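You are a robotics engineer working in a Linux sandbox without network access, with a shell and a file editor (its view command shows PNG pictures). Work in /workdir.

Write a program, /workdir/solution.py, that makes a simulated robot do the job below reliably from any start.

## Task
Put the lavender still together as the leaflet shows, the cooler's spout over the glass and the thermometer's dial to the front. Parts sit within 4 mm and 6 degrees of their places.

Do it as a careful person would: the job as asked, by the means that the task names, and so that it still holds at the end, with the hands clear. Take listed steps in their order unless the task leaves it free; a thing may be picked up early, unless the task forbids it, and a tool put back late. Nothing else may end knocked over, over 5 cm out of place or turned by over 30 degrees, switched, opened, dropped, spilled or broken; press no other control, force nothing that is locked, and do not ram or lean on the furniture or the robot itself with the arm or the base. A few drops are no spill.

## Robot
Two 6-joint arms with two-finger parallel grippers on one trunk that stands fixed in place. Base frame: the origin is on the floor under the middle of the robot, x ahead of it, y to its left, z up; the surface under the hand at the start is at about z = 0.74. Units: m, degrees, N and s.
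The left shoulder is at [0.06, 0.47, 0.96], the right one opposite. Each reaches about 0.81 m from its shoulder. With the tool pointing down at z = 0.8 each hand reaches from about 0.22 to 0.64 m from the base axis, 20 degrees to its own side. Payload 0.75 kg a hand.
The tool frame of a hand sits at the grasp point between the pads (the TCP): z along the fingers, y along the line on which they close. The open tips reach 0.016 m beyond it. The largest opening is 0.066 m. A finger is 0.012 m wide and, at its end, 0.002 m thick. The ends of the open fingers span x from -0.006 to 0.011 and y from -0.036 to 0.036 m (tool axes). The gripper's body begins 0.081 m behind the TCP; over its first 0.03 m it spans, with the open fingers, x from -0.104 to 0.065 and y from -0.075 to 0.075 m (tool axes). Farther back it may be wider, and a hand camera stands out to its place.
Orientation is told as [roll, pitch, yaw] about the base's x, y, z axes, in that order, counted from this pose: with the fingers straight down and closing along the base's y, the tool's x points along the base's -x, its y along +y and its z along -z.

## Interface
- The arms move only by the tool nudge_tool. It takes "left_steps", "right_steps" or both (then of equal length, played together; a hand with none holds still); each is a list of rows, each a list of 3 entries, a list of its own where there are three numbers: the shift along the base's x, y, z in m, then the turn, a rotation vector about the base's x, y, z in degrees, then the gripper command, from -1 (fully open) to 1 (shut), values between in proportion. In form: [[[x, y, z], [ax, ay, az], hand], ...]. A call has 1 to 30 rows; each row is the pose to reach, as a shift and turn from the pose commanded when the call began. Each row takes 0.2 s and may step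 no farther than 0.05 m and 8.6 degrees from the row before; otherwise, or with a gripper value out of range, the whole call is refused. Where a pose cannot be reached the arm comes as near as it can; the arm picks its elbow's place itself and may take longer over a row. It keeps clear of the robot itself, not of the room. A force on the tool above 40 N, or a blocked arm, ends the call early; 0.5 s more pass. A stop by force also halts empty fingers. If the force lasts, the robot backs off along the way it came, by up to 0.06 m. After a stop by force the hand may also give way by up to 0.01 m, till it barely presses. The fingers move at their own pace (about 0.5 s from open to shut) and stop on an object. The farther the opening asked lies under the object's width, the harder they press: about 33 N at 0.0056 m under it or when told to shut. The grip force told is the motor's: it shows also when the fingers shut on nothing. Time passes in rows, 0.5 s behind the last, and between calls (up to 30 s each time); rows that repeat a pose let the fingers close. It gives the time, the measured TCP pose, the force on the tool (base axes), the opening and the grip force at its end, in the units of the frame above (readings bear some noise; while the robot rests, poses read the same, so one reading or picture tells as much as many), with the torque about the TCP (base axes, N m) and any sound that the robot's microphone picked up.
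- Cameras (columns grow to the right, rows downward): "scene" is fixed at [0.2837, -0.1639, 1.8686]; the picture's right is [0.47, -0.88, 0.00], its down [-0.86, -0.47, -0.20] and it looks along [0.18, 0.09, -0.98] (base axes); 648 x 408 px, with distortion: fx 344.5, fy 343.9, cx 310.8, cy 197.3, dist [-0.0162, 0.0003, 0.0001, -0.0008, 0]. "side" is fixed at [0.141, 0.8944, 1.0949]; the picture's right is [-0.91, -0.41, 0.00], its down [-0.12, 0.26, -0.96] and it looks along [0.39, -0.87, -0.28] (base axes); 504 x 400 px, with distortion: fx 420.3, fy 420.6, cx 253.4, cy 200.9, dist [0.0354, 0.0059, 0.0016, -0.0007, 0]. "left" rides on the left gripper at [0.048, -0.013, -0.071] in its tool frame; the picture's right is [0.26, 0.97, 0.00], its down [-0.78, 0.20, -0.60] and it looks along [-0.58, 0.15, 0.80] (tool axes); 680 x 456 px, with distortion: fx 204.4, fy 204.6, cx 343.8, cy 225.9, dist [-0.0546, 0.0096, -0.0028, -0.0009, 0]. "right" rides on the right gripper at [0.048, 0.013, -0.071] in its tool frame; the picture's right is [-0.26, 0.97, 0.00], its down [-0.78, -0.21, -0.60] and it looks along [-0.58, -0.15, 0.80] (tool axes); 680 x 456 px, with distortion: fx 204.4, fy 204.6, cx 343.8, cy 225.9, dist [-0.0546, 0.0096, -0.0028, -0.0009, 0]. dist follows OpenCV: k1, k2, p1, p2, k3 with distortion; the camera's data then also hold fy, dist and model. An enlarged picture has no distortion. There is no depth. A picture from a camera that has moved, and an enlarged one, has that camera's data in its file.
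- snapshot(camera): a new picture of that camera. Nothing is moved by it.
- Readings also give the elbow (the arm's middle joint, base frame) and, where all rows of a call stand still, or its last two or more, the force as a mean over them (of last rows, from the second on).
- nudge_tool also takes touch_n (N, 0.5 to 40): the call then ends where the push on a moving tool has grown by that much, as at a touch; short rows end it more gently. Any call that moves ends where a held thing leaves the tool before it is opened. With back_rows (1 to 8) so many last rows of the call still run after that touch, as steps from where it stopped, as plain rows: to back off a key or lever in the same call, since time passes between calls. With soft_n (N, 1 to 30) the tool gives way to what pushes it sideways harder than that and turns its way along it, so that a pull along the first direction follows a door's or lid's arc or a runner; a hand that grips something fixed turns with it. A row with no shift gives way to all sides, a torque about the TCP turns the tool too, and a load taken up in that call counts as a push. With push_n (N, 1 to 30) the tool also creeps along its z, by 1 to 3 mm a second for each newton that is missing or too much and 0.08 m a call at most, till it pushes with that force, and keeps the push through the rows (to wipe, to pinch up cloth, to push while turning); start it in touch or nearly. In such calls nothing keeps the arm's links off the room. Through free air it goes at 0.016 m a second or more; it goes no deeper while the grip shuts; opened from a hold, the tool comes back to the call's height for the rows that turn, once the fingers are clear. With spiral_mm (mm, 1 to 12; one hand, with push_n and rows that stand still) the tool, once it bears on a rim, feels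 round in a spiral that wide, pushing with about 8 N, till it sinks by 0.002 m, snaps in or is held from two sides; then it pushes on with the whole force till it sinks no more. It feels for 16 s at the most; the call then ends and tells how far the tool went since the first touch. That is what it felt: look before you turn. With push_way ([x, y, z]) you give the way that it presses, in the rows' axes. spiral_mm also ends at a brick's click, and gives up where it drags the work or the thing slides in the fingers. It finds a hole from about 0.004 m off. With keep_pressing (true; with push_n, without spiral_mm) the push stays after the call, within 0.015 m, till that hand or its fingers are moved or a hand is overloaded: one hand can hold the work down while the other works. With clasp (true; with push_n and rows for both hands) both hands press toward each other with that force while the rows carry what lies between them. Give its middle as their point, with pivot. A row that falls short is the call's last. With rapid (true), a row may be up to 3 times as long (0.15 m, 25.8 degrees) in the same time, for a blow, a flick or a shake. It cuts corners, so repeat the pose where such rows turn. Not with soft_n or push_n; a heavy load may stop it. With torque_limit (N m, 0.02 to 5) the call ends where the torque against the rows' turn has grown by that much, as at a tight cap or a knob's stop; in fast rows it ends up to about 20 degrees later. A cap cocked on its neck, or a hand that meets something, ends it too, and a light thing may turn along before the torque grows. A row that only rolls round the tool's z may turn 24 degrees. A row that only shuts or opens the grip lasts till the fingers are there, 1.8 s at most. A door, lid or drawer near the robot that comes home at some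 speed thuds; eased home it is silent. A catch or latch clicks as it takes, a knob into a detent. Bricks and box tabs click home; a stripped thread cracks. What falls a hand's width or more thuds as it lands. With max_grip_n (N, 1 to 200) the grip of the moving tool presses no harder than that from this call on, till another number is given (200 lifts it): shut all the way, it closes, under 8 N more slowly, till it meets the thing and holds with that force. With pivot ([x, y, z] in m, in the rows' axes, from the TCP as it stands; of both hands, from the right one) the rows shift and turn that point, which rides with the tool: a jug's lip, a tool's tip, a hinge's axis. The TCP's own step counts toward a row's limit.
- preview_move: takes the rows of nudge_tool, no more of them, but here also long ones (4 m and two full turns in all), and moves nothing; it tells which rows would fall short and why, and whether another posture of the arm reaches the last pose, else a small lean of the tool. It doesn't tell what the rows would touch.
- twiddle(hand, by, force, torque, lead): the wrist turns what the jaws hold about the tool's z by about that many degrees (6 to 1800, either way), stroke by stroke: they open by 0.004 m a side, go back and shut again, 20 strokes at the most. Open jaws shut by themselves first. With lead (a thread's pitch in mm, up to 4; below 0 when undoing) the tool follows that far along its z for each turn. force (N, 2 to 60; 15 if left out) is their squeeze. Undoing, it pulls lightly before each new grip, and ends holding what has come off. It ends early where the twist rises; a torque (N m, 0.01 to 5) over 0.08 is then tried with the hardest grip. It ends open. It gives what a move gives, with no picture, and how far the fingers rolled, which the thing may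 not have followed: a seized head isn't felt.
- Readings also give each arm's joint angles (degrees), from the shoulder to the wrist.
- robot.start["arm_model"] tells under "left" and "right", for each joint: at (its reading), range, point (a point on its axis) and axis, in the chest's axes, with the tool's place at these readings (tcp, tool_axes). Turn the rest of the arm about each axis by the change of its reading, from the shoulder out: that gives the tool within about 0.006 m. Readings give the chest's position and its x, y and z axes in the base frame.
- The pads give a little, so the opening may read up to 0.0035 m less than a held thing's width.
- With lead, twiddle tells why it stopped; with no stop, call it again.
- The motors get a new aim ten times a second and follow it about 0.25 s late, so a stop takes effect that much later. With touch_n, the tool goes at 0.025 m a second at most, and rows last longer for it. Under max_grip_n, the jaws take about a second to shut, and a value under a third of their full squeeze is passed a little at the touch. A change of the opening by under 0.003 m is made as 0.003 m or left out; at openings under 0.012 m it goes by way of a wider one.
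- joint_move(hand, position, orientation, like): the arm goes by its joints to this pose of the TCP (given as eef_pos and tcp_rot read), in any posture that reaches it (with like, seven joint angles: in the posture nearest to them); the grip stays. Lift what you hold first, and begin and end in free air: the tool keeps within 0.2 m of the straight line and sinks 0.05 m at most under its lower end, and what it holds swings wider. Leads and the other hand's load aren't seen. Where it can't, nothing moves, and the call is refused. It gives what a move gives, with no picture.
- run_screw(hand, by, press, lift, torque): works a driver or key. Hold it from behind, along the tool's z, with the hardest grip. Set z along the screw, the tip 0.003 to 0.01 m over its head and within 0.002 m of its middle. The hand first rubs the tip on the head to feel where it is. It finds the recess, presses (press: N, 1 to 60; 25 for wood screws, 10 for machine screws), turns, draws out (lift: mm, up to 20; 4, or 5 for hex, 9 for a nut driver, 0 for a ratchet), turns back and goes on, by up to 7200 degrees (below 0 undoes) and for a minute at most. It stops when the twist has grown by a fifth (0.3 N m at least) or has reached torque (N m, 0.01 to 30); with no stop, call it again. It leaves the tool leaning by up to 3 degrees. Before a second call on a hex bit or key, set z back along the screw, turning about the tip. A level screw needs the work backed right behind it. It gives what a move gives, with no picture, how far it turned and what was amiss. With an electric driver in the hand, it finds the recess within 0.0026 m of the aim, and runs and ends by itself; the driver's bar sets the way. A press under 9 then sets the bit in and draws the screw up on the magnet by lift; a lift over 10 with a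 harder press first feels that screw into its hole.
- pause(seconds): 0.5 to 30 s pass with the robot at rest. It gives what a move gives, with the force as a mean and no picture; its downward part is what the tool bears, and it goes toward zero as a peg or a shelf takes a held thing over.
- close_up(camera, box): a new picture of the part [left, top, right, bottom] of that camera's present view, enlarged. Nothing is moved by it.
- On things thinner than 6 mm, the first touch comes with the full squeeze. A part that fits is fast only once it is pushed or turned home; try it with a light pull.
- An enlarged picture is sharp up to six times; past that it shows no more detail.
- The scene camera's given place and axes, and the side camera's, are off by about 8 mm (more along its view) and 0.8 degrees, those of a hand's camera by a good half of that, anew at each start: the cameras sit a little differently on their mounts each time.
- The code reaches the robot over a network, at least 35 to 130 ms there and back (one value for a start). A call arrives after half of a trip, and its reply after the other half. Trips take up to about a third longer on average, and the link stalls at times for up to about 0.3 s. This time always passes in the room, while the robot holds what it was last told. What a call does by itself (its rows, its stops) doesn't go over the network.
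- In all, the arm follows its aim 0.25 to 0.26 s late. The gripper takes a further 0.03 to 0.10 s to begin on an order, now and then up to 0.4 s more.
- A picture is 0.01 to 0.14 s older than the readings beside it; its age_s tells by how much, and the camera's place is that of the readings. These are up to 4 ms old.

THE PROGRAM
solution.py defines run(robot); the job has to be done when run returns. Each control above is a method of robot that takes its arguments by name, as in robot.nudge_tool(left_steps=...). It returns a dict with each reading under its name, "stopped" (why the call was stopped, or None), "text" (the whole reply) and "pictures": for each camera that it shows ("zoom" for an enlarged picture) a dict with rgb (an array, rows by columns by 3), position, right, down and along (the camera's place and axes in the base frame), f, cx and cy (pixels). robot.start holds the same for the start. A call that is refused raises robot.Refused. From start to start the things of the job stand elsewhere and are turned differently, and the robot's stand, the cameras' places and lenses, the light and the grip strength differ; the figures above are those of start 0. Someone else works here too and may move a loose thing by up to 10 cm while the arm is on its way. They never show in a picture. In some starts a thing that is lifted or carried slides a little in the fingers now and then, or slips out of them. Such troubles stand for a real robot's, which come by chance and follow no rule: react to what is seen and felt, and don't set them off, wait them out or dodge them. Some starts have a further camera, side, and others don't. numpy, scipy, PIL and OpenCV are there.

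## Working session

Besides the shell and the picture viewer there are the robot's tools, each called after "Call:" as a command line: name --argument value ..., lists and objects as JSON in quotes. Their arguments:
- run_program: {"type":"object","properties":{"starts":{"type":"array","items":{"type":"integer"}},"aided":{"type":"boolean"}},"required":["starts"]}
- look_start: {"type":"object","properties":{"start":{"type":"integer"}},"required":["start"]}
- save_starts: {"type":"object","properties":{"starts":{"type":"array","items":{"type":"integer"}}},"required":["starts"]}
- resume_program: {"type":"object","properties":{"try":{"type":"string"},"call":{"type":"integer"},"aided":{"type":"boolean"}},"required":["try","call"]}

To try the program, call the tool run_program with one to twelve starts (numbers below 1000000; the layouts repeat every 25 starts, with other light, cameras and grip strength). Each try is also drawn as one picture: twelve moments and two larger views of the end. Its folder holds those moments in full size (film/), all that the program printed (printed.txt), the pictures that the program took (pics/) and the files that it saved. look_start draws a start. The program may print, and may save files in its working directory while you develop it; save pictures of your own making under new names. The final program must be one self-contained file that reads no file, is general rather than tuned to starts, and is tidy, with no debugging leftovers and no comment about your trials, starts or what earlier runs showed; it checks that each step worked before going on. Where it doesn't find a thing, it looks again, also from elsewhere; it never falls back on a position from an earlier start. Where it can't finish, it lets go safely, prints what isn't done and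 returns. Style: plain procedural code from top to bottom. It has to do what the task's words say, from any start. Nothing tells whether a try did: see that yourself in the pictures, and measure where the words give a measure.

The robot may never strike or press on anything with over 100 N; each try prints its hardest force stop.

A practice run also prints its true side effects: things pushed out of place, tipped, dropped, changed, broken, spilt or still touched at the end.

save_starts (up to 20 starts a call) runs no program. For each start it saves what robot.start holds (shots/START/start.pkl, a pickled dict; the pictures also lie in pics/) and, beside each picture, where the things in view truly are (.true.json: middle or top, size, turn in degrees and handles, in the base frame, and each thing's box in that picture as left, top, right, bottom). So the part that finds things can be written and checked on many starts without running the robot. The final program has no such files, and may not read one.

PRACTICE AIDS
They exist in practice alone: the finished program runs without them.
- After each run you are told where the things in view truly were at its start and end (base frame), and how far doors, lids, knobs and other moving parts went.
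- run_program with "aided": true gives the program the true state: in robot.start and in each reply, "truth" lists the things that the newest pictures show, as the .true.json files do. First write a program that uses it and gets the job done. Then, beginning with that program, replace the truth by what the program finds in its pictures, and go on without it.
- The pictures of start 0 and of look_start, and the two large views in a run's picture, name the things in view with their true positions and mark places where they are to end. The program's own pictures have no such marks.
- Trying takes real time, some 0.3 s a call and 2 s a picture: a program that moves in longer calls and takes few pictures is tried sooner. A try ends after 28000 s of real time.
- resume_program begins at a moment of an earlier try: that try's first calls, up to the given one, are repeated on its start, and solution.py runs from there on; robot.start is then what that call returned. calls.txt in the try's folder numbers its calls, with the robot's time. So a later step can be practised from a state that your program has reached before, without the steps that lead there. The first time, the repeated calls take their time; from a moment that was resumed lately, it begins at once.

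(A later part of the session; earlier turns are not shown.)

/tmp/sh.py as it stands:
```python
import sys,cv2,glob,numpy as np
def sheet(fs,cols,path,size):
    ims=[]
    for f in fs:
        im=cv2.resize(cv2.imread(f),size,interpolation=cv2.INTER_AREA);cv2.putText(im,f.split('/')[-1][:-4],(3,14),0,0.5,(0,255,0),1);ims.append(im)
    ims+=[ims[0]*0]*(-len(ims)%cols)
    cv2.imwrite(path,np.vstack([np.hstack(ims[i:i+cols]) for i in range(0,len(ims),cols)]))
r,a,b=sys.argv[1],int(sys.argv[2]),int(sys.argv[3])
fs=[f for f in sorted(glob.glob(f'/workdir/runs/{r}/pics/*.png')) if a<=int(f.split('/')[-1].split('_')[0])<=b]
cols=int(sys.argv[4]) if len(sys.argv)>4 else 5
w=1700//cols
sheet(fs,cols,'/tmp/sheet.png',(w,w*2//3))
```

Call:
run_program --starts '[128,129,130,131,132,133,134,136,147,148,149,160]'

```text
start 128: the program ran to its end; ended at 988 s after 570 calls; force stops 0; side effects: none; picture: runs/040_start128/film.png
truly, at the start (base frame, m): spirit burner middle [0.649, 0.435, 0.761], turned -78.0 degrees; stove ring middle [0.431, 0.456, 0.769], turned -82.0 degrees; still pot middle [0.397, 0.249, 0.784], turned -15.0 degrees; still column middle [0.549, 0.39, 0.765], turned -102.0 degrees; lavender sieve middle [0.441, -0.456, 0.771], turned -63.0 degrees; onion dome middle [0.581, 0.262, 0.783], turned -99.0 degrees; catch glass middle [0.591, -0.434, 0.766], turned -83.0 degrees; cooler pedestal middle [0.606, -0.356, 0.777], turned -89.0 degrees; cooler bucket middle [0.528, -0.23, 0.782], turned -104.0 degrees; cooling coil middle [0.42, -0.362, 0.792], turned -96.0 degrees; swan neck pipe middle [0.771, -0.296, 0.821], turned -60.0 degrees; dial thermometer middle [0.706, -0.183, 0.788], turned -60.0 degrees
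truly, at the end (base frame, m): spirit burner middle [0.53, 0.084, 0.777], turned -88.0 degrees; stove ring middle [0.531, 0.085, 0.785], turned -91.0 degrees; still pot middle [0.532, 0.084, 0.85], turned -90.0 degrees; still column middle [0.531, 0.084, 0.911], turned -91.0 degrees; lavender sieve middle [0.53, 0.084, 0.926], turned -22.0 degrees; onion dome middle [0.531, 0.085, 0.971], turned -89.0 degrees; catch glass middle [0.469, -0.084, 0.782], turned -72.0 degrees; cooler pedestal middle [0.531, -0.084, 0.793], turned -78.0 degrees; cooler bucket middle [0.52, -0.084, 0.867], turned -90.0 degrees; cooling coil middle [0.531, -0.084, 0.887], turned -91.0 degrees; swan neck pipe middle [0.531, 0.0, 0.994], turned -90.0 degrees; dial thermometer middle [0.532, 0.085, 1.057], turned -90.0 degrees
The still is put together.

start 129: the program ran to its end; ended at 1061 s after 608 calls; force stops 0; side effects: none; picture: runs/040_start129/film.png
truly, at the start (base frame, m): spirit burner middle [0.654, 0.44, 0.761], turned -64.0 degrees; stove ring middle [0.368, 0.396, 0.769], turned -105.0 degrees; still pot middle [0.413, 0.234, 0.784], turned 21.0 degrees; still column middle [0.511, 0.403, 0.765], turned -86.0 degrees; lavender sieve middle [0.425, -0.478, 0.771], turned -109.0 degrees; onion dome middle [0.624, 0.281, 0.783], turned -130.0 degrees; catch glass middle [0.587, -0.491, 0.766], turned -91.0 degrees; cooler pedestal middle [0.505, -0.37, 0.777], turned -74.0 degrees; cooler bucket middle [0.397, -0.221, 0.782], turned -97.0 degrees; cooling coil middle [0.401, -0.333, 0.792], turned -58.0 degrees; swan neck pipe middle [0.719, -0.305, 0.821], turned -66.0 degrees; dial thermometer middle [0.666, -0.186, 0.788], turned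 -66.0 degrees
truly, at the end (base frame, m): spirit burner middle [0.53, 0.085, 0.777], turned -74.0 degrees; stove ring middle [0.53, 0.086, 0.785], turned -91.0 degrees; still pot middle [0.531, 0.085, 0.85], turned 90.0 degrees; still column middle [0.53, 0.085, 0.911], turned -75.0 degrees; lavender sieve middle [0.53, 0.085, 0.926], turned -68.0 degrees; onion dome middle [0.53, 0.086, 0.971], turned -118.0 degrees; catch glass middle [0.468, -0.085, 0.782], turned -80.0 degrees; cooler pedestal middle [0.53, -0.084, 0.793], turned -85.0 degrees; cooler bucket middle [0.519, -0.083, 0.867], turned -90.0 degrees; cooling coil middle [0.53, -0.082, 0.887], turned -91.0 degrees; swan neck pipe middle [0.53, 0.002, 0.994], turned -90.0 degrees; dial thermometer middle [0.531, 0.086, 1.057], turned -91.0 degrees
The still is put together.

start 130: the program ran to its end; ended at 1135 s after 627 calls; force stops 0; side effects: none; picture: runs/040_start130/film.png
truly, at the start (base frame, m): spirit burner middle [0.664, 0.43, 0.761], turned -113.0 degrees; stove ring middle [0.403, 0.411, 0.769], turned -79.0 degrees; still pot middle [0.385, 0.253, 0.784], turned -30.0 degrees; still column middle [0.525, 0.416, 0.765], turned -117.0 degrees; lavender sieve middle [0.566, -0.481, 0.771], turned -99.0 degrees; onion dome middle [0.605, 0.213, 0.783], turned -123.0 degrees; catch glass middle [0.656, -0.439, 0.766], turned -67.0 degrees; cooler pedestal middle [0.533, -0.353, 0.777], turned -61.0 degrees; cooler bucket middle [0.408, -0.251, 0.782], turned -97.0 degrees; cooling coil middle [0.542, -0.234, 0.792], turned -128.0 degrees; swan neck pipe middle [0.687, -0.254, 0.821], turned -87.0 degrees; dial thermometer middle [0.679, -0.123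, 0.788], turned -87.0 degrees; pipe rest middle [0.686, -0.237, 0.79], turned -87.0 degrees
truly, at the end (base frame, m): spirit burner middle [0.531, 0.085, 0.777], turned -125.0 degrees; stove ring middle [0.531, 0.084, 0.785], turned -26.0 degrees; still pot middle [0.531, 0.084, 0.85], turned -92.0 degrees; still column middle [0.531, 0.084, 0.911], turned -108.0 degrees; lavender sieve middle [0.53, 0.084, 0.926], turned -51.0 degrees; onion dome middle [0.53, 0.085, 0.971], turned -113.0 degrees; catch glass middle [0.47, -0.085, 0.782], turned -57.0 degrees; cooler pedestal middle [0.53, -0.084, 0.793], turned 119.0 degrees; cooler bucket middle [0.519, -0.085, 0.867], turned -90.0 degrees; cooling coil middle [0.53, -0.085, 0.887], turned -93.0 degrees; swan neck pipe middle [0.53, 0.0, 0.994], turned -90.0 degrees; dial thermometer middle [0.53, 0.085, 1.057], turned -90.0 degrees
Mishap: the pedestal slipped out of the fingers
The still is put together.

start 131: the program ran to its end; ended at 987 s after 562 calls; force stops 0; side effects: none; picture: runs/040_start131/film.png
truly, at the start (base frame, m): spirit burner middle [0.661, 0.386, 0.761], turned -87.0 degrees; stove ring middle [0.39, 0.4, 0.769], turned -97.0 degrees; still pot middle [0.419, 0.23, 0.784], turned 9.0 degrees; still column middle [0.58, 0.384, 0.765], turned -102.0 degrees; lavender sieve middle [0.486, -0.405, 0.771], turned -108.0 degrees; onion dome middle [0.636, 0.249, 0.783], turned -56.0 degrees; catch glass middle [0.594, -0.473, 0.766], turned -109.0 degrees; cooler pedestal middle [0.554, -0.306, 0.777], turned -119.0 degrees; cooler bucket middle [0.355, -0.171, 0.782], turned -54.0 degrees; cooling coil middle [0.357, -0.343, 0.792], turned -77.0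 degrees; swan neck pipe middle [0.69, -0.255, 0.821], turned -103.0 degrees; dial thermometer middle [0.718, -0.128, 0.788], turned -103.0 degrees; pipe rest middle [0.694, -0.238, 0.79], turned -103.0 degrees
truly, at the end (base frame, m): spirit burner middle [0.53, 0.084, 0.777], turned -108.0 degrees; stove ring middle [0.53, 0.085, 0.785], turned -90.0 degrees; still pot middle [0.531, 0.085, 0.85], turned 90.0 degrees; still column middle [0.531, 0.084, 0.911], turned -92.0 degrees; lavender sieve middle [0.53, 0.084, 0.926], turned -59.0 degrees; onion dome middle [0.531, 0.084, 0.971], turned -55.0 degrees; catch glass middle [0.468, -0.085, 0.782], turned -99.0 degrees; cooler pedestal middle [0.531, -0.085, 0.793], turned -119.0 degrees; cooler bucket middle [0.521, -0.085, 0.867], turned -90.0 degrees; cooling coil middle [0.53, -0.085, 0.887], turned -90.0 degrees; swan neck pipe middle [0.531, 0.0, 0.994], turned -90.0 degrees; dial thermometer middle [0.531, 0.084, 1.057], turned -90.0 degrees
The still is put together.

start 132: the program ran to its end; ended at 1140 s after 658 calls; force stops 0; side effects: none; picture: runs/040_start132/film.png
truly, at the start (base frame, m): spirit burner middle [0.701, 0.386, 0.761], turned -91.0 degrees; stove ring middle [0.459, 0.426, 0.769], turned -122.0 degrees; still pot middle [0.432, 0.25, 0.784], turned 29.0 degrees; still column middle [0.599, 0.401, 0.765], turned -101.0 degrees; lavender sieve middle [0.347, -0.402, 0.771], turned -57.0 degrees; onion dome middle [0.615, 0.235, 0.783], turned -97.0 degrees; catch glass middle [0.644, -0.444, 0.766], turned -107.0 degrees; cooler pedestal middle [0.568, -0.35, 0.777], turned -116.0 degrees; cooler bucket middle [0.365, -0.211, 0.782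], turned -80.0 degrees; cooling coil middle [0.449, -0.309, 0.792], turned -88.0 degrees; swan neck pipe middle [0.658, -0.267, 0.821], turned -95.0 degrees; dial thermometer middle [0.668, -0.136, 0.788], turned -95.0 degrees; pipe rest middle [0.659, -0.249, 0.79], turned -95.0 degrees
truly, at the end (base frame, m): spirit burner middle [0.531, 0.085, 0.777], turned -100.0 degrees; stove ring middle [0.531, 0.084, 0.785], turned -91.0 degrees; still pot middle [0.53, 0.084, 0.85], turned 90.0 degrees; still column middle [0.53, 0.084, 0.911], turned -97.0 degrees; lavender sieve middle [0.532, 0.084, 0.926], turned -27.0 degrees; onion dome middle [0.531, 0.085, 0.971], turned -87.0 degrees; catch glass middle [0.469, -0.084, 0.782], turned -91.0 degrees; cooler pedestal middle [0.53, -0.085, 0.793], turned -116.0 degrees; cooler bucket middle [0.52, -0.084, 0.867], turned -90.0 degrees; cooling coil middle [0.532, -0.083, 0.887], turned -91.0 degrees; swan neck pipe middle [0.532, 0.001, 0.994], turned -89.0 degrees; dial thermometer middle [0.531, 0.086, 1.057], turned -90.0 degrees
Mishap: the pot slipped out of the fingers
The still is put together.

start 133: the program ran to its end; ended at 1111 s after 658 calls; force stops 0; side effects: none; picture: runs/040_start133/film.png
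truly, at the start (base frame, m): spirit burner middle [0.662, 0.434, 0.761], turned -118.0 degrees; stove ring middle [0.428, 0.437, 0.769], turned -101.0 degrees; still pot middle [0.343, 0.259, 0.784], turned -11.0 degrees; still column middle [0.565, 0.337, 0.765], turned -123.0 degrees; lavender sieve middle [0.545, -0.478, 0.771], turned -57.0 degrees; onion dome middle [0.501, 0.232, 0.783], turned -102.0 degrees; catch glass middle [0.623, -0.391, 0.766], turned -121.0 degrees; cooler pedestal middle [0.561, -0.303, 0.777], turned -117.0 degrees; cooler bucket middle [0.419, -0.239, 0.782], turned -69.0 degrees; cooling coil middle [0.365, -0.375, 0.792], turned -116.0 degrees; swan neck pipe middle [0.745, -0.262, 0.821], turned -85.0 degrees; dial thermometer middle [0.733, -0.131, 0.788], turned -85.0 degrees
truly, at the end (base frame, m): spirit burner middle [0.53, 0.085, 0.777], turned -128.0 degrees; stove ring middle [0.531, 0.085, 0.785], turned -90.0 degrees; still pot middle [0.531, 0.085, 0.85], turned -90.0 degrees; still column middle [0.531, 0.085, 0.911], turned -113.0 degrees; lavender sieve middle [0.531, 0.084, 0.926], turned -7.0 degrees; onion dome middle [0.531, 0.085, 0.971], turned -83.0 degrees; catch glass middle [0.469, -0.085, 0.782], turned -111.0 degrees; cooler pedestal middle [0.53, -0.085, 0.793], turned -136.0 degrees; cooler bucket middle [0.52, -0.085, 0.867], turned -90.0 degrees; cooling coil middle [0.532, -0.084, 0.887], turned -90.0 degrees; swan neck pipe middle [0.532, 0.0, 0.994], turned -89.0 degrees; dial thermometer middle [0.53, 0.085, 1.057], turned -91.0 degrees
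Mishap: the pedestal slipped out of the fingers
Mishap: the dome is no longer where it was
The still is put together.

start 134: the program ran to its end; ended at 1043 s after 570 calls; force stops 0; side effects: none; picture: runs/040_start134/film.png
truly, at the start (base frame, m): spirit burner middle [0.661, 0.39, 0.761], turned -111.0 degrees; stove ring middle [0.469, 0.44, 0.769], turned -89.0 degrees; still pot middle [0.445, 0.227, 0.784], turned 15.0 degrees; still column middle [0.565, 0.393, 0.765], turned -103.0 degrees; lavender sieve middle [0.512, -0.477, 0.771], turned -113.0 degrees; onion dome middle [0.64, 0.29, 0.783], turned -106.0 degrees; catch glass middle [0.586, -0.467, 0.766], turned -99.0 degrees; cooler pedestal middle [0.523, -0.361, 0.777], turned -63.0 degrees; cooler bucket middle [0.443, -0.244, 0.782], turned -112.0 degrees; cooling coil middle [0.366, -0.371, 0.792], turned -111.0 degrees; swan neck pipe middle [0.657, -0.221, 0.821], turned -110.0 degrees; dial thermometer middle [0.701, -0.098, 0.788], turned -110.0 degrees; pipe rest middle [0.663, -0.205, 0.79], turned -110.0 degrees
truly, at the end (base frame, m): spirit burner middle [0.531, 0.086, 0.777], turned -101.0 degrees; stove ring middle [0.531, 0.084, 0.785], turned -90.0 degrees; still pot middle [0.531, 0.084, 0.85], turned 90.0 degrees; still column middle [0.531, 0.084, 0.911], turned -93.0 degrees; lavender sieve middle [0.531, 0.083, 0.926], turned -53.0 degrees; onion dome middle [0.531, 0.084, 0.971], turned -107.0 degrees; catch glass middle [0.469, -0.084, 0.782], turned -89.0 degrees; cooler pedestal middle [0.531, -0.084, 0.793], turned -3.0 degrees; cooler bucket middle [0.521, -0.085, 0.867], turned -90.0 degrees; cooling coil middle [0.532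, -0.085, 0.887], turned -89.0 degrees; swan neck pipe middle [0.531, 0.0, 0.994], turned -89.0 degrees; dial thermometer middle [0.53, 0.085, 1.057], turned -91.0 degrees
Mishap: the pedestal is no longer where it was
The still is put together.

start 136: the program ran to its end; ended at 1036 s after 581 calls; force stops 0; side effects: none; picture: runs/040_start136/film.png
truly, at the start (base frame, m): spirit burner middle [0.664, 0.413, 0.761], turned -83.0 degrees; stove ring middle [0.457, 0.411, 0.769], turned -76.0 degrees; still pot middle [0.404, 0.263, 0.784], turned 6.0 degrees; still column middle [0.587, 0.427, 0.765], turned -98.0 degrees; lavender sieve middle [0.505, -0.47, 0.771], turned -93.0 degrees; onion dome middle [0.592, 0.224, 0.783], turned -97.0 degrees; catch glass middle [0.575, -0.471, 0.766], turned -62.0 degrees; cooler pedestal middle [0.562, -0.366, 0.777], turned -111.0 degrees; cooler bucket middle [0.393, -0.247, 0.782], turned -59.0 degrees; cooling coil middle [0.52, -0.284, 0.792], turned -84.0 degrees; swan neck pipe middle [0.732, -0.312, 0.821], turned -64.0 degrees; dial thermometer middle [0.674, -0.195, 0.788], turned -64.0 degrees; pipe rest middle [0.724, -0.297, 0.79], turned -64.0 degrees
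truly, at the end (base frame, m): spirit burner middle [0.53, 0.085, 0.777], turned -94.0 degrees; stove ring middle [0.531, 0.085, 0.785], turned -90.0 degrees; still pot middle [0.53, 0.085, 0.85], turned 90.0 degrees; still column middle [0.531, 0.085, 0.911], turned -97.0 degrees; lavender sieve middle [0.53, 0.084, 0.926], turned -53.0 degrees; onion dome middle [0.53, 0.084, 0.971], turned -79.0 degrees; catch glass middle [0.469, -0.084, 0.782], turned -47.0 degrees; cooler pedestal middle [0.531, -0.084, 0.793], turned -111.0 degrees; cooler bucket middle [0.519, -0.084, 0.867], turned -90.0 degrees; cooling coil middle [0.53, -0.085, 0.887], turned -91.0 degrees; swan neck pipe middle [0.53, -0.001, 0.994], turned -90.0 degrees; dial thermometer middle [0.529, 0.084, 1.056], turned -90.0 degrees
The still is put together.

start 147: the program ran to its end; ended at 1022 s after 591 calls; force stops 0; side effects: none; picture: runs/040_start147/film.png
truly, at the start (base frame, m): spirit burner middle [0.66, 0.389, 0.761], turned -92.0 degrees; stove ring middle [0.441, 0.415, 0.769], turned -85.0 degrees; still pot middle [0.375, 0.261, 0.784], turned 20.0 degrees; still column middle [0.534, 0.285, 0.765], turned -73.0 degrees; lavender sieve middle [0.518, -0.49, 0.771], turned -100.0 degrees; onion dome middle [0.65, 0.275, 0.783], turned -117.0 degrees; catch glass middle [0.543, -0.373, 0.766], turned -122.0 degrees; cooler pedestal middle [0.412, -0.324, 0.777], turned -86.0 degrees; cooler bucket middle [0.578, -0.241, 0.782], turned -72.0 degrees; cooling coil middle [0.325, -0.372, 0.792], turned -66.0 degrees; swan neck pipe middle [0.783, -0.268, 0.821], turned -71.0 degrees; dial thermometer middle [0.74, -0.144, 0.788], turned -71.0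 degrees
truly, at the end (base frame, m): spirit burner middle [0.53, 0.084, 0.777], turned -102.0 degrees; stove ring middle [0.529, 0.085, 0.785], turned -90.0 degrees; still pot middle [0.53, 0.085, 0.85], turned 90.0 degrees; still column middle [0.529, 0.085, 0.911], turned -69.0 degrees; lavender sieve middle [0.53, 0.084, 0.926], turned -52.0 degrees; onion dome middle [0.53, 0.085, 0.971], turned -115.0 degrees; catch glass middle [0.469, -0.085, 0.782], turned -112.0 degrees; cooler pedestal middle [0.531, -0.085, 0.793], turned -106.0 degrees; cooler bucket middle [0.52, -0.084, 0.867], turned -90.0 degrees; cooling coil middle [0.53, -0.085, 0.887], turned -92.0 degrees; swan neck pipe middle [0.53, 0.0, 0.994], turned -90.0 degrees; dial thermometer middle [0.53, 0.085, 1.057], turned -90.0 degrees
The still is put together.

start 148: the program ran to its end; ended at 968 s after 570 calls; force stops 0; side effects: none; picture: runs/040_start148/film.png
truly, at the start (base frame, m): spirit burner middle [0.711, 0.407, 0.761], turned -79.0 degrees; stove ring middle [0.46, 0.387, 0.769], turned -82.0 degrees; still pot middle [0.371, 0.243, 0.784], turned 14.0 degrees; still column middle [0.563, 0.392, 0.765], turned -96.0 degrees; lavender sieve middle [0.464, -0.45, 0.771], turned -61.0 degrees; onion dome middle [0.61, 0.286, 0.783], turned -59.0 degrees; catch glass middle [0.483, -0.341, 0.766], turned -117.0 degrees; cooler pedestal middle [0.572, -0.373, 0.777], turned -75.0 degrees; cooler bucket middle [0.4, -0.229, 0.782], turned -90.0 degrees; cooling coil middle [0.367, -0.333, 0.792], turned -100.0 degrees; swan neck pipe middle [0.703, -0.353, 0.821], turned -79.0 degrees; dial thermometer middle [0.677, -0.224, 0.788], turned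 -79.0 degrees
truly, at the end (base frame, m): spirit burner middle [0.53, 0.084, 0.777], turned -89.0 degrees; stove ring middle [0.531, 0.085, 0.785], turned -90.0 degrees; still pot middle [0.53, 0.085, 0.85], turned 90.0 degrees; still column middle [0.531, 0.085, 0.911], turned -86.0 degrees; lavender sieve middle [0.531, 0.086, 0.926], turned -21.0 degrees; onion dome middle [0.531, 0.085, 0.971], turned -48.0 degrees; catch glass middle [0.469, -0.084, 0.782], turned -107.0 degrees; cooler pedestal middle [0.531, -0.084, 0.793], turned -64.0 degrees; cooler bucket middle [0.52, -0.084, 0.867], turned -90.0 degrees; cooling coil middle [0.53, -0.084, 0.887], turned -90.0 degrees; swan neck pipe middle [0.531, 0.0, 0.994], turned -90.0 degrees; dial thermometer middle [0.531, 0.085, 1.057], turned -91.0 degrees
The still is put together.

start 149: the program ran to its end; ended at 1072 s after 648 calls; force stops 0; side effects: none; picture: runs/040_start149/film.png
truly, at the start (base frame, m): spirit burner middle [0.657, 0.403, 0.761], turned -78.0 degrees; stove ring middle [0.372, 0.388, 0.769], turned -60.0 degrees; still pot middle [0.341, 0.221, 0.784], turned -31.0 degrees; still column middle [0.525, 0.439, 0.765], turned -109.0 degrees; lavender sieve middle [0.404, -0.475, 0.771], turned -63.0 degrees; onion dome middle [0.538, 0.259, 0.783], turned -87.0 degrees; catch glass middle [0.561, -0.371, 0.766], turned -94.0 degrees; cooler pedestal middle [0.479, -0.337, 0.777], turned -52.0 degrees; cooler bucket middle [0.548, -0.232, 0.782], turned -95.0 degrees; cooling coil middle [0.328, -0.336, 0.792], turned -99.0 degrees; swan neck pipe middle [0.693, -0.367, 0.821], turned -110.0 degrees; dial thermometer middle [0.738, -0.244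, 0.788], turned -110.0 degrees
truly, at the end (base frame, m): spirit burner middle [0.53, 0.084, 0.777], turned -97.0 degrees; stove ring middle [0.531, 0.085, 0.785], turned -30.0 degrees; still pot middle [0.532, 0.085, 0.85], turned -89.0 degrees; still column middle [0.531, 0.085, 0.911], turned -97.0 degrees; lavender sieve middle [0.531, 0.085, 0.926], turned -22.0 degrees; onion dome middle [0.532, 0.085, 0.971], turned -57.0 degrees; catch glass middle [0.469, -0.085, 0.782], turned -84.0 degrees; cooler pedestal middle [0.531, -0.085, 0.793], turned -62.0 degrees; cooler bucket middle [0.519, -0.085, 0.867], turned -89.0 degrees; cooling coil middle [0.53, -0.086, 0.887], turned -90.0 degrees; swan neck pipe middle [0.532, 0.0, 0.994], turned -91.0 degrees; dial thermometer middle [0.533, 0.085, 1.057], turned -90.0 degrees
The still is put together.

start 160: the program ran to its end; ended at 968 s after 558 calls; force stops 0; side effects: none; picture: runs/040_start160/film.png
truly, at the start (base frame, m): spirit burner middle [0.678, 0.329, 0.761], turned -108.0 degrees; stove ring middle [0.396, 0.414, 0.769], turned -85.0 degrees; still pot middle [0.388, 0.243, 0.784], turned 15.0 degrees; still column middle [0.552, 0.391, 0.765], turned -75.0 degrees; lavender sieve middle [0.452, -0.377, 0.771], turned -77.0 degrees; onion dome middle [0.562, 0.28, 0.783], turned -66.0 degrees; catch glass middle [0.578, -0.425, 0.766], turned -97.0 degrees; cooler pedestal middle [0.583, -0.304, 0.777], turned -122.0 degrees; cooler bucket middle [0.412, -0.241, 0.782], turned -110.0 degrees; cooling coil middle [0.36, -0.353, 0.792], turned -64.0 degrees; swan neck pipe middle [0.683, -0.255, 0.821], turned -94.0 degrees; dial thermometer middle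 [0.692, -0.125, 0.788], turned -94.0 degrees
truly, at the end (base frame, m): spirit burner middle [0.531, 0.084, 0.777], turned -118.0 degrees; stove ring middle [0.53, 0.086, 0.785], turned -90.0 degrees; still pot middle [0.529, 0.085, 0.85], turned 89.0 degrees; still column middle [0.53, 0.084, 0.911], turned -65.0 degrees; onion dome middle [0.53, 0.085, 0.971], turned -46.0 degrees; catch glass middle [0.468, -0.084, 0.782], turned -87.0 degrees; cooler pedestal middle [0.53, -0.085, 0.793], turned -111.0 degrees; cooler bucket middle [0.519, -0.084, 0.867], turned -90.0 degrees; cooling coil middle [0.53, -0.083, 0.887], turned -92.0 degrees; swan neck pipe middle [0.53, 0.001, 0.994], turned -90.0 degrees; dial thermometer middle [0.531, 0.086, 1.057], turned -90.0 degrees
The still is put together.
```

```bash
cd /workdir; ls runs/040_start160/pics/*.png | xargs -n1 basename | awk -F_ '$1>=370 && $1<=440' | tr '\n' ' '; python3 /tmp/sh.py 040_start160 378 425 6
```

```text
370_zoom.png 371_scene.png 373_zoom.png 374_right.png 375_zoom.png 376_right.png 378_right.png 381_right.png 384_right.png 386_right.png 388_right.png 391_right.png 393_right.png 396_right.png 397_scene.png 401_left.png 403_left.png 405_left.png 411_left.png 414_left.png 415_zoom.png 417_left.png 418_zoom.png 420_left.png 421_zoom.png 425_left.png 426_zoom.png 429_left.png 430_zoom.png 431_scene.png 433_left.png 435_left.png 440_left.png 
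```

View /tmp/sheet.png

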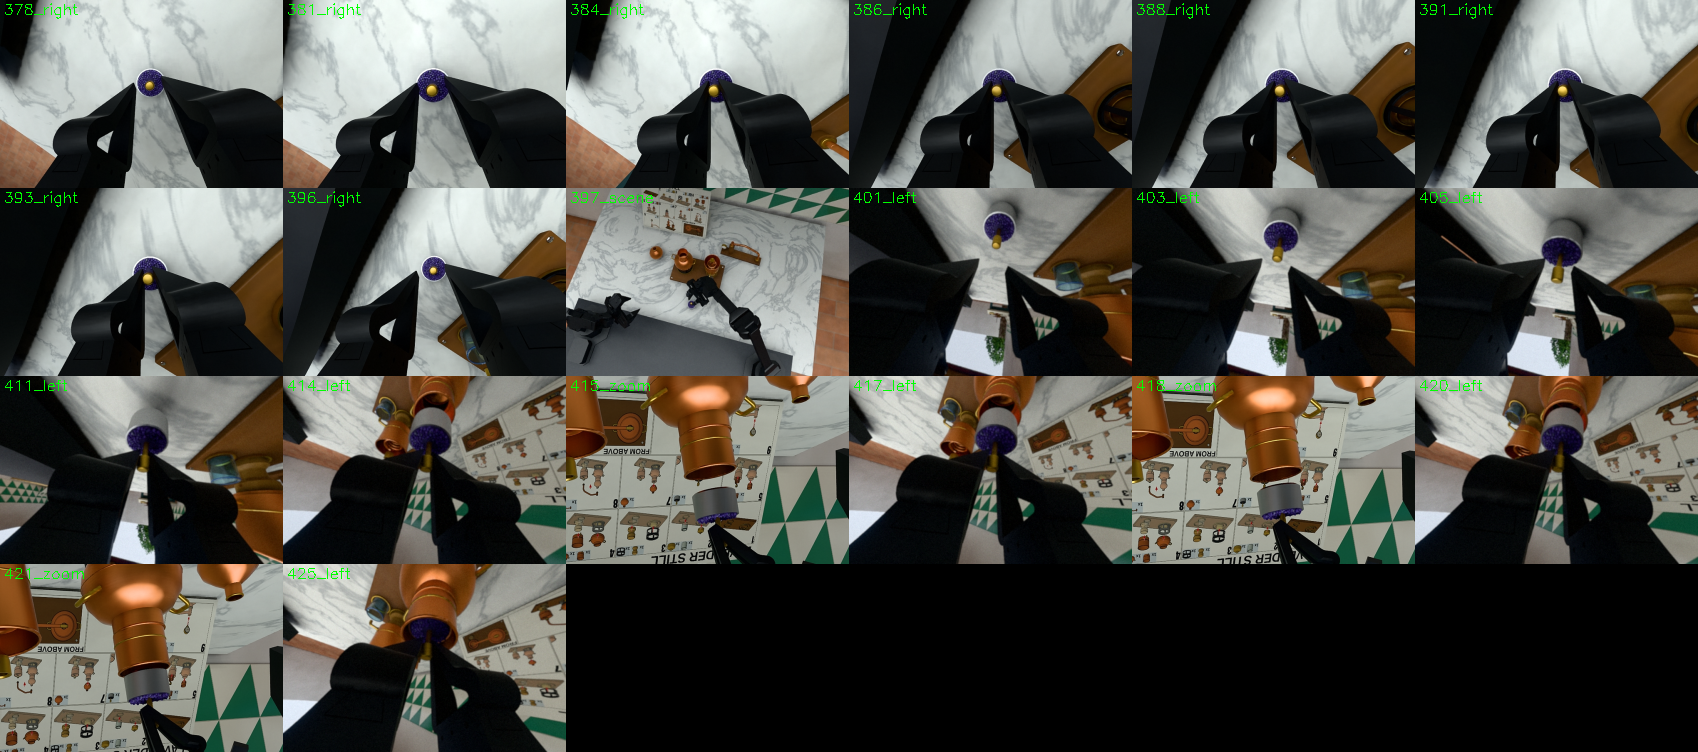

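View /workdir/runs/040_start160/film.png

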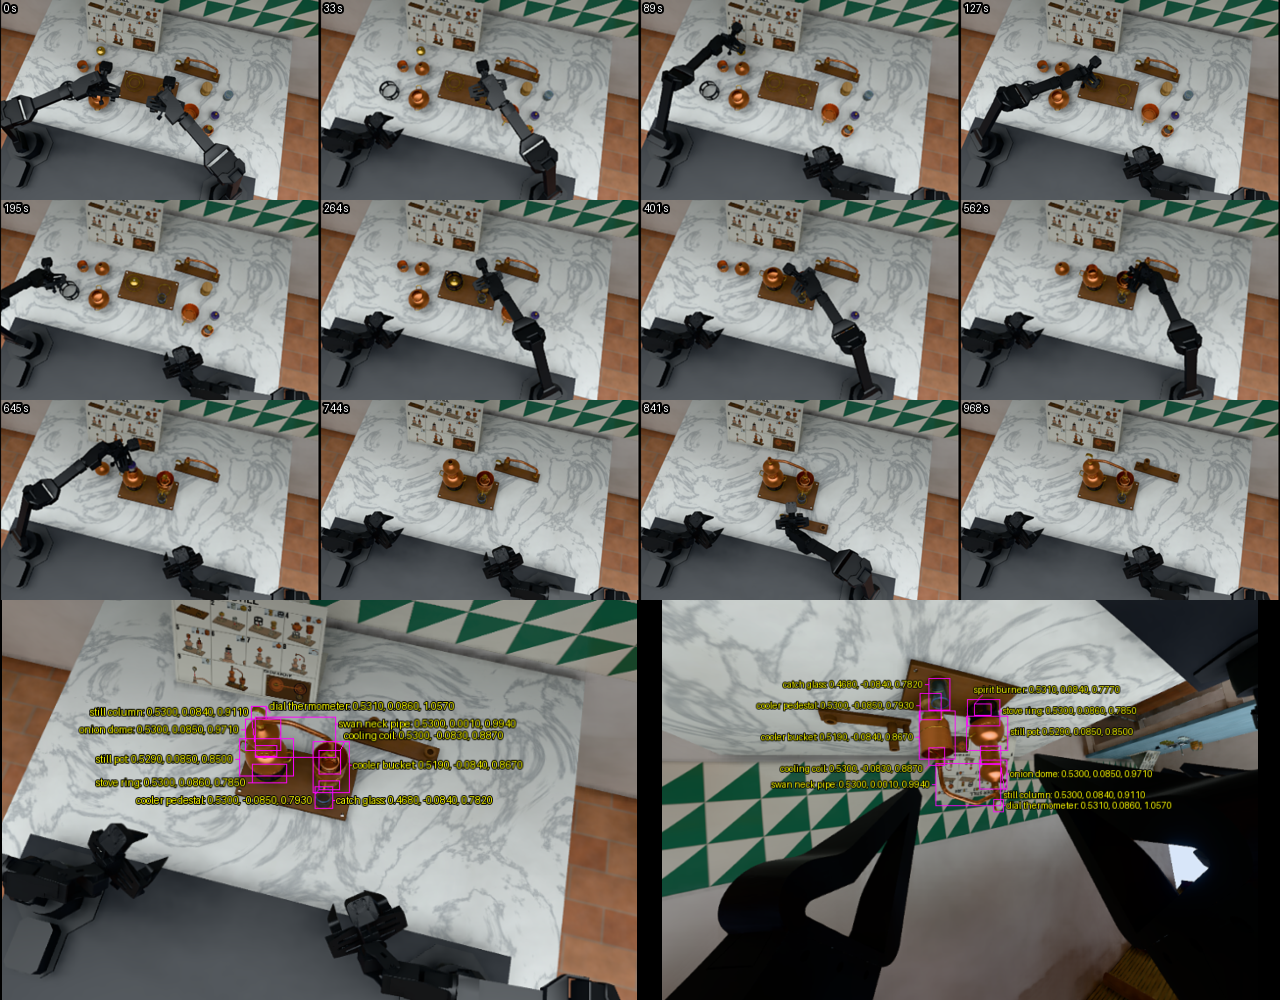

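```bash
cd /workdir; md5sum solution.py runs/040_start160/solution.py; grep -n "^import\|^from\|print(" solution.py; grep -n -i "start [0-9]\|trial run\|debug\|todo\|pickle" solution.py; python3 /tmp/sh.py 040_start160 429 431 3
```

```text
c48d7f06e75e5ff9fa0424a6d2d1c06a  solution.py
c48d7f06e75e5ff9fa0424a6d2d1c06a  runs/040_start160/solution.py
1:from collections import namedtuple
2:from itertools import product
4:import cv2
5:import numpy as np
6:from scipy.spatial import ConvexHull, cKDTree
7:from scipy.spatial.transform import Rotation
2047:            print("Mishap:", mishap)
2062:    print("Not in place: " + ", ".join(left) if left else "The still is put together.")
```

View /tmp/sheet.png

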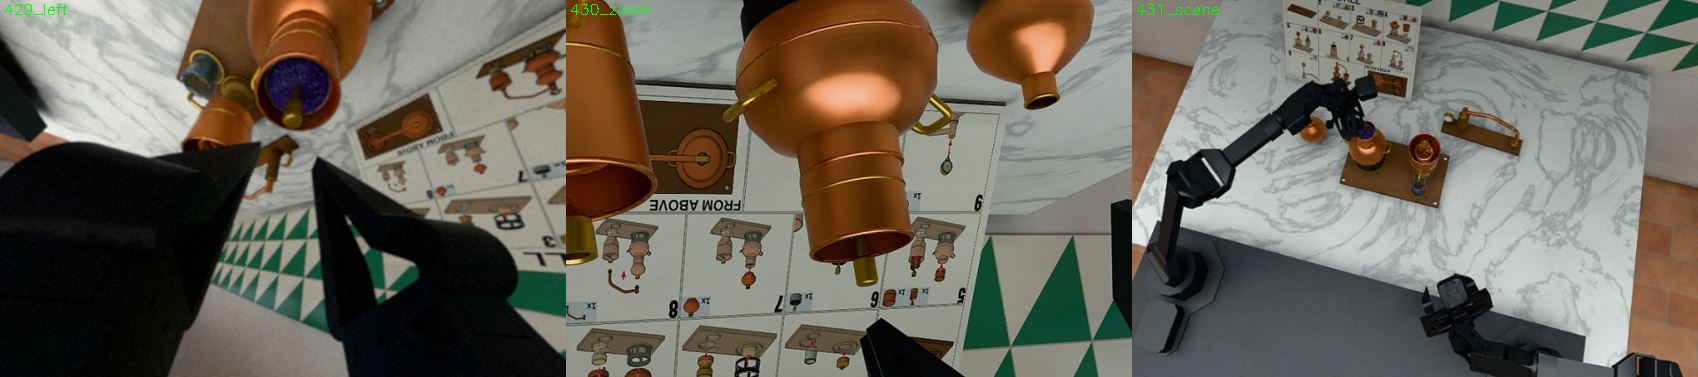

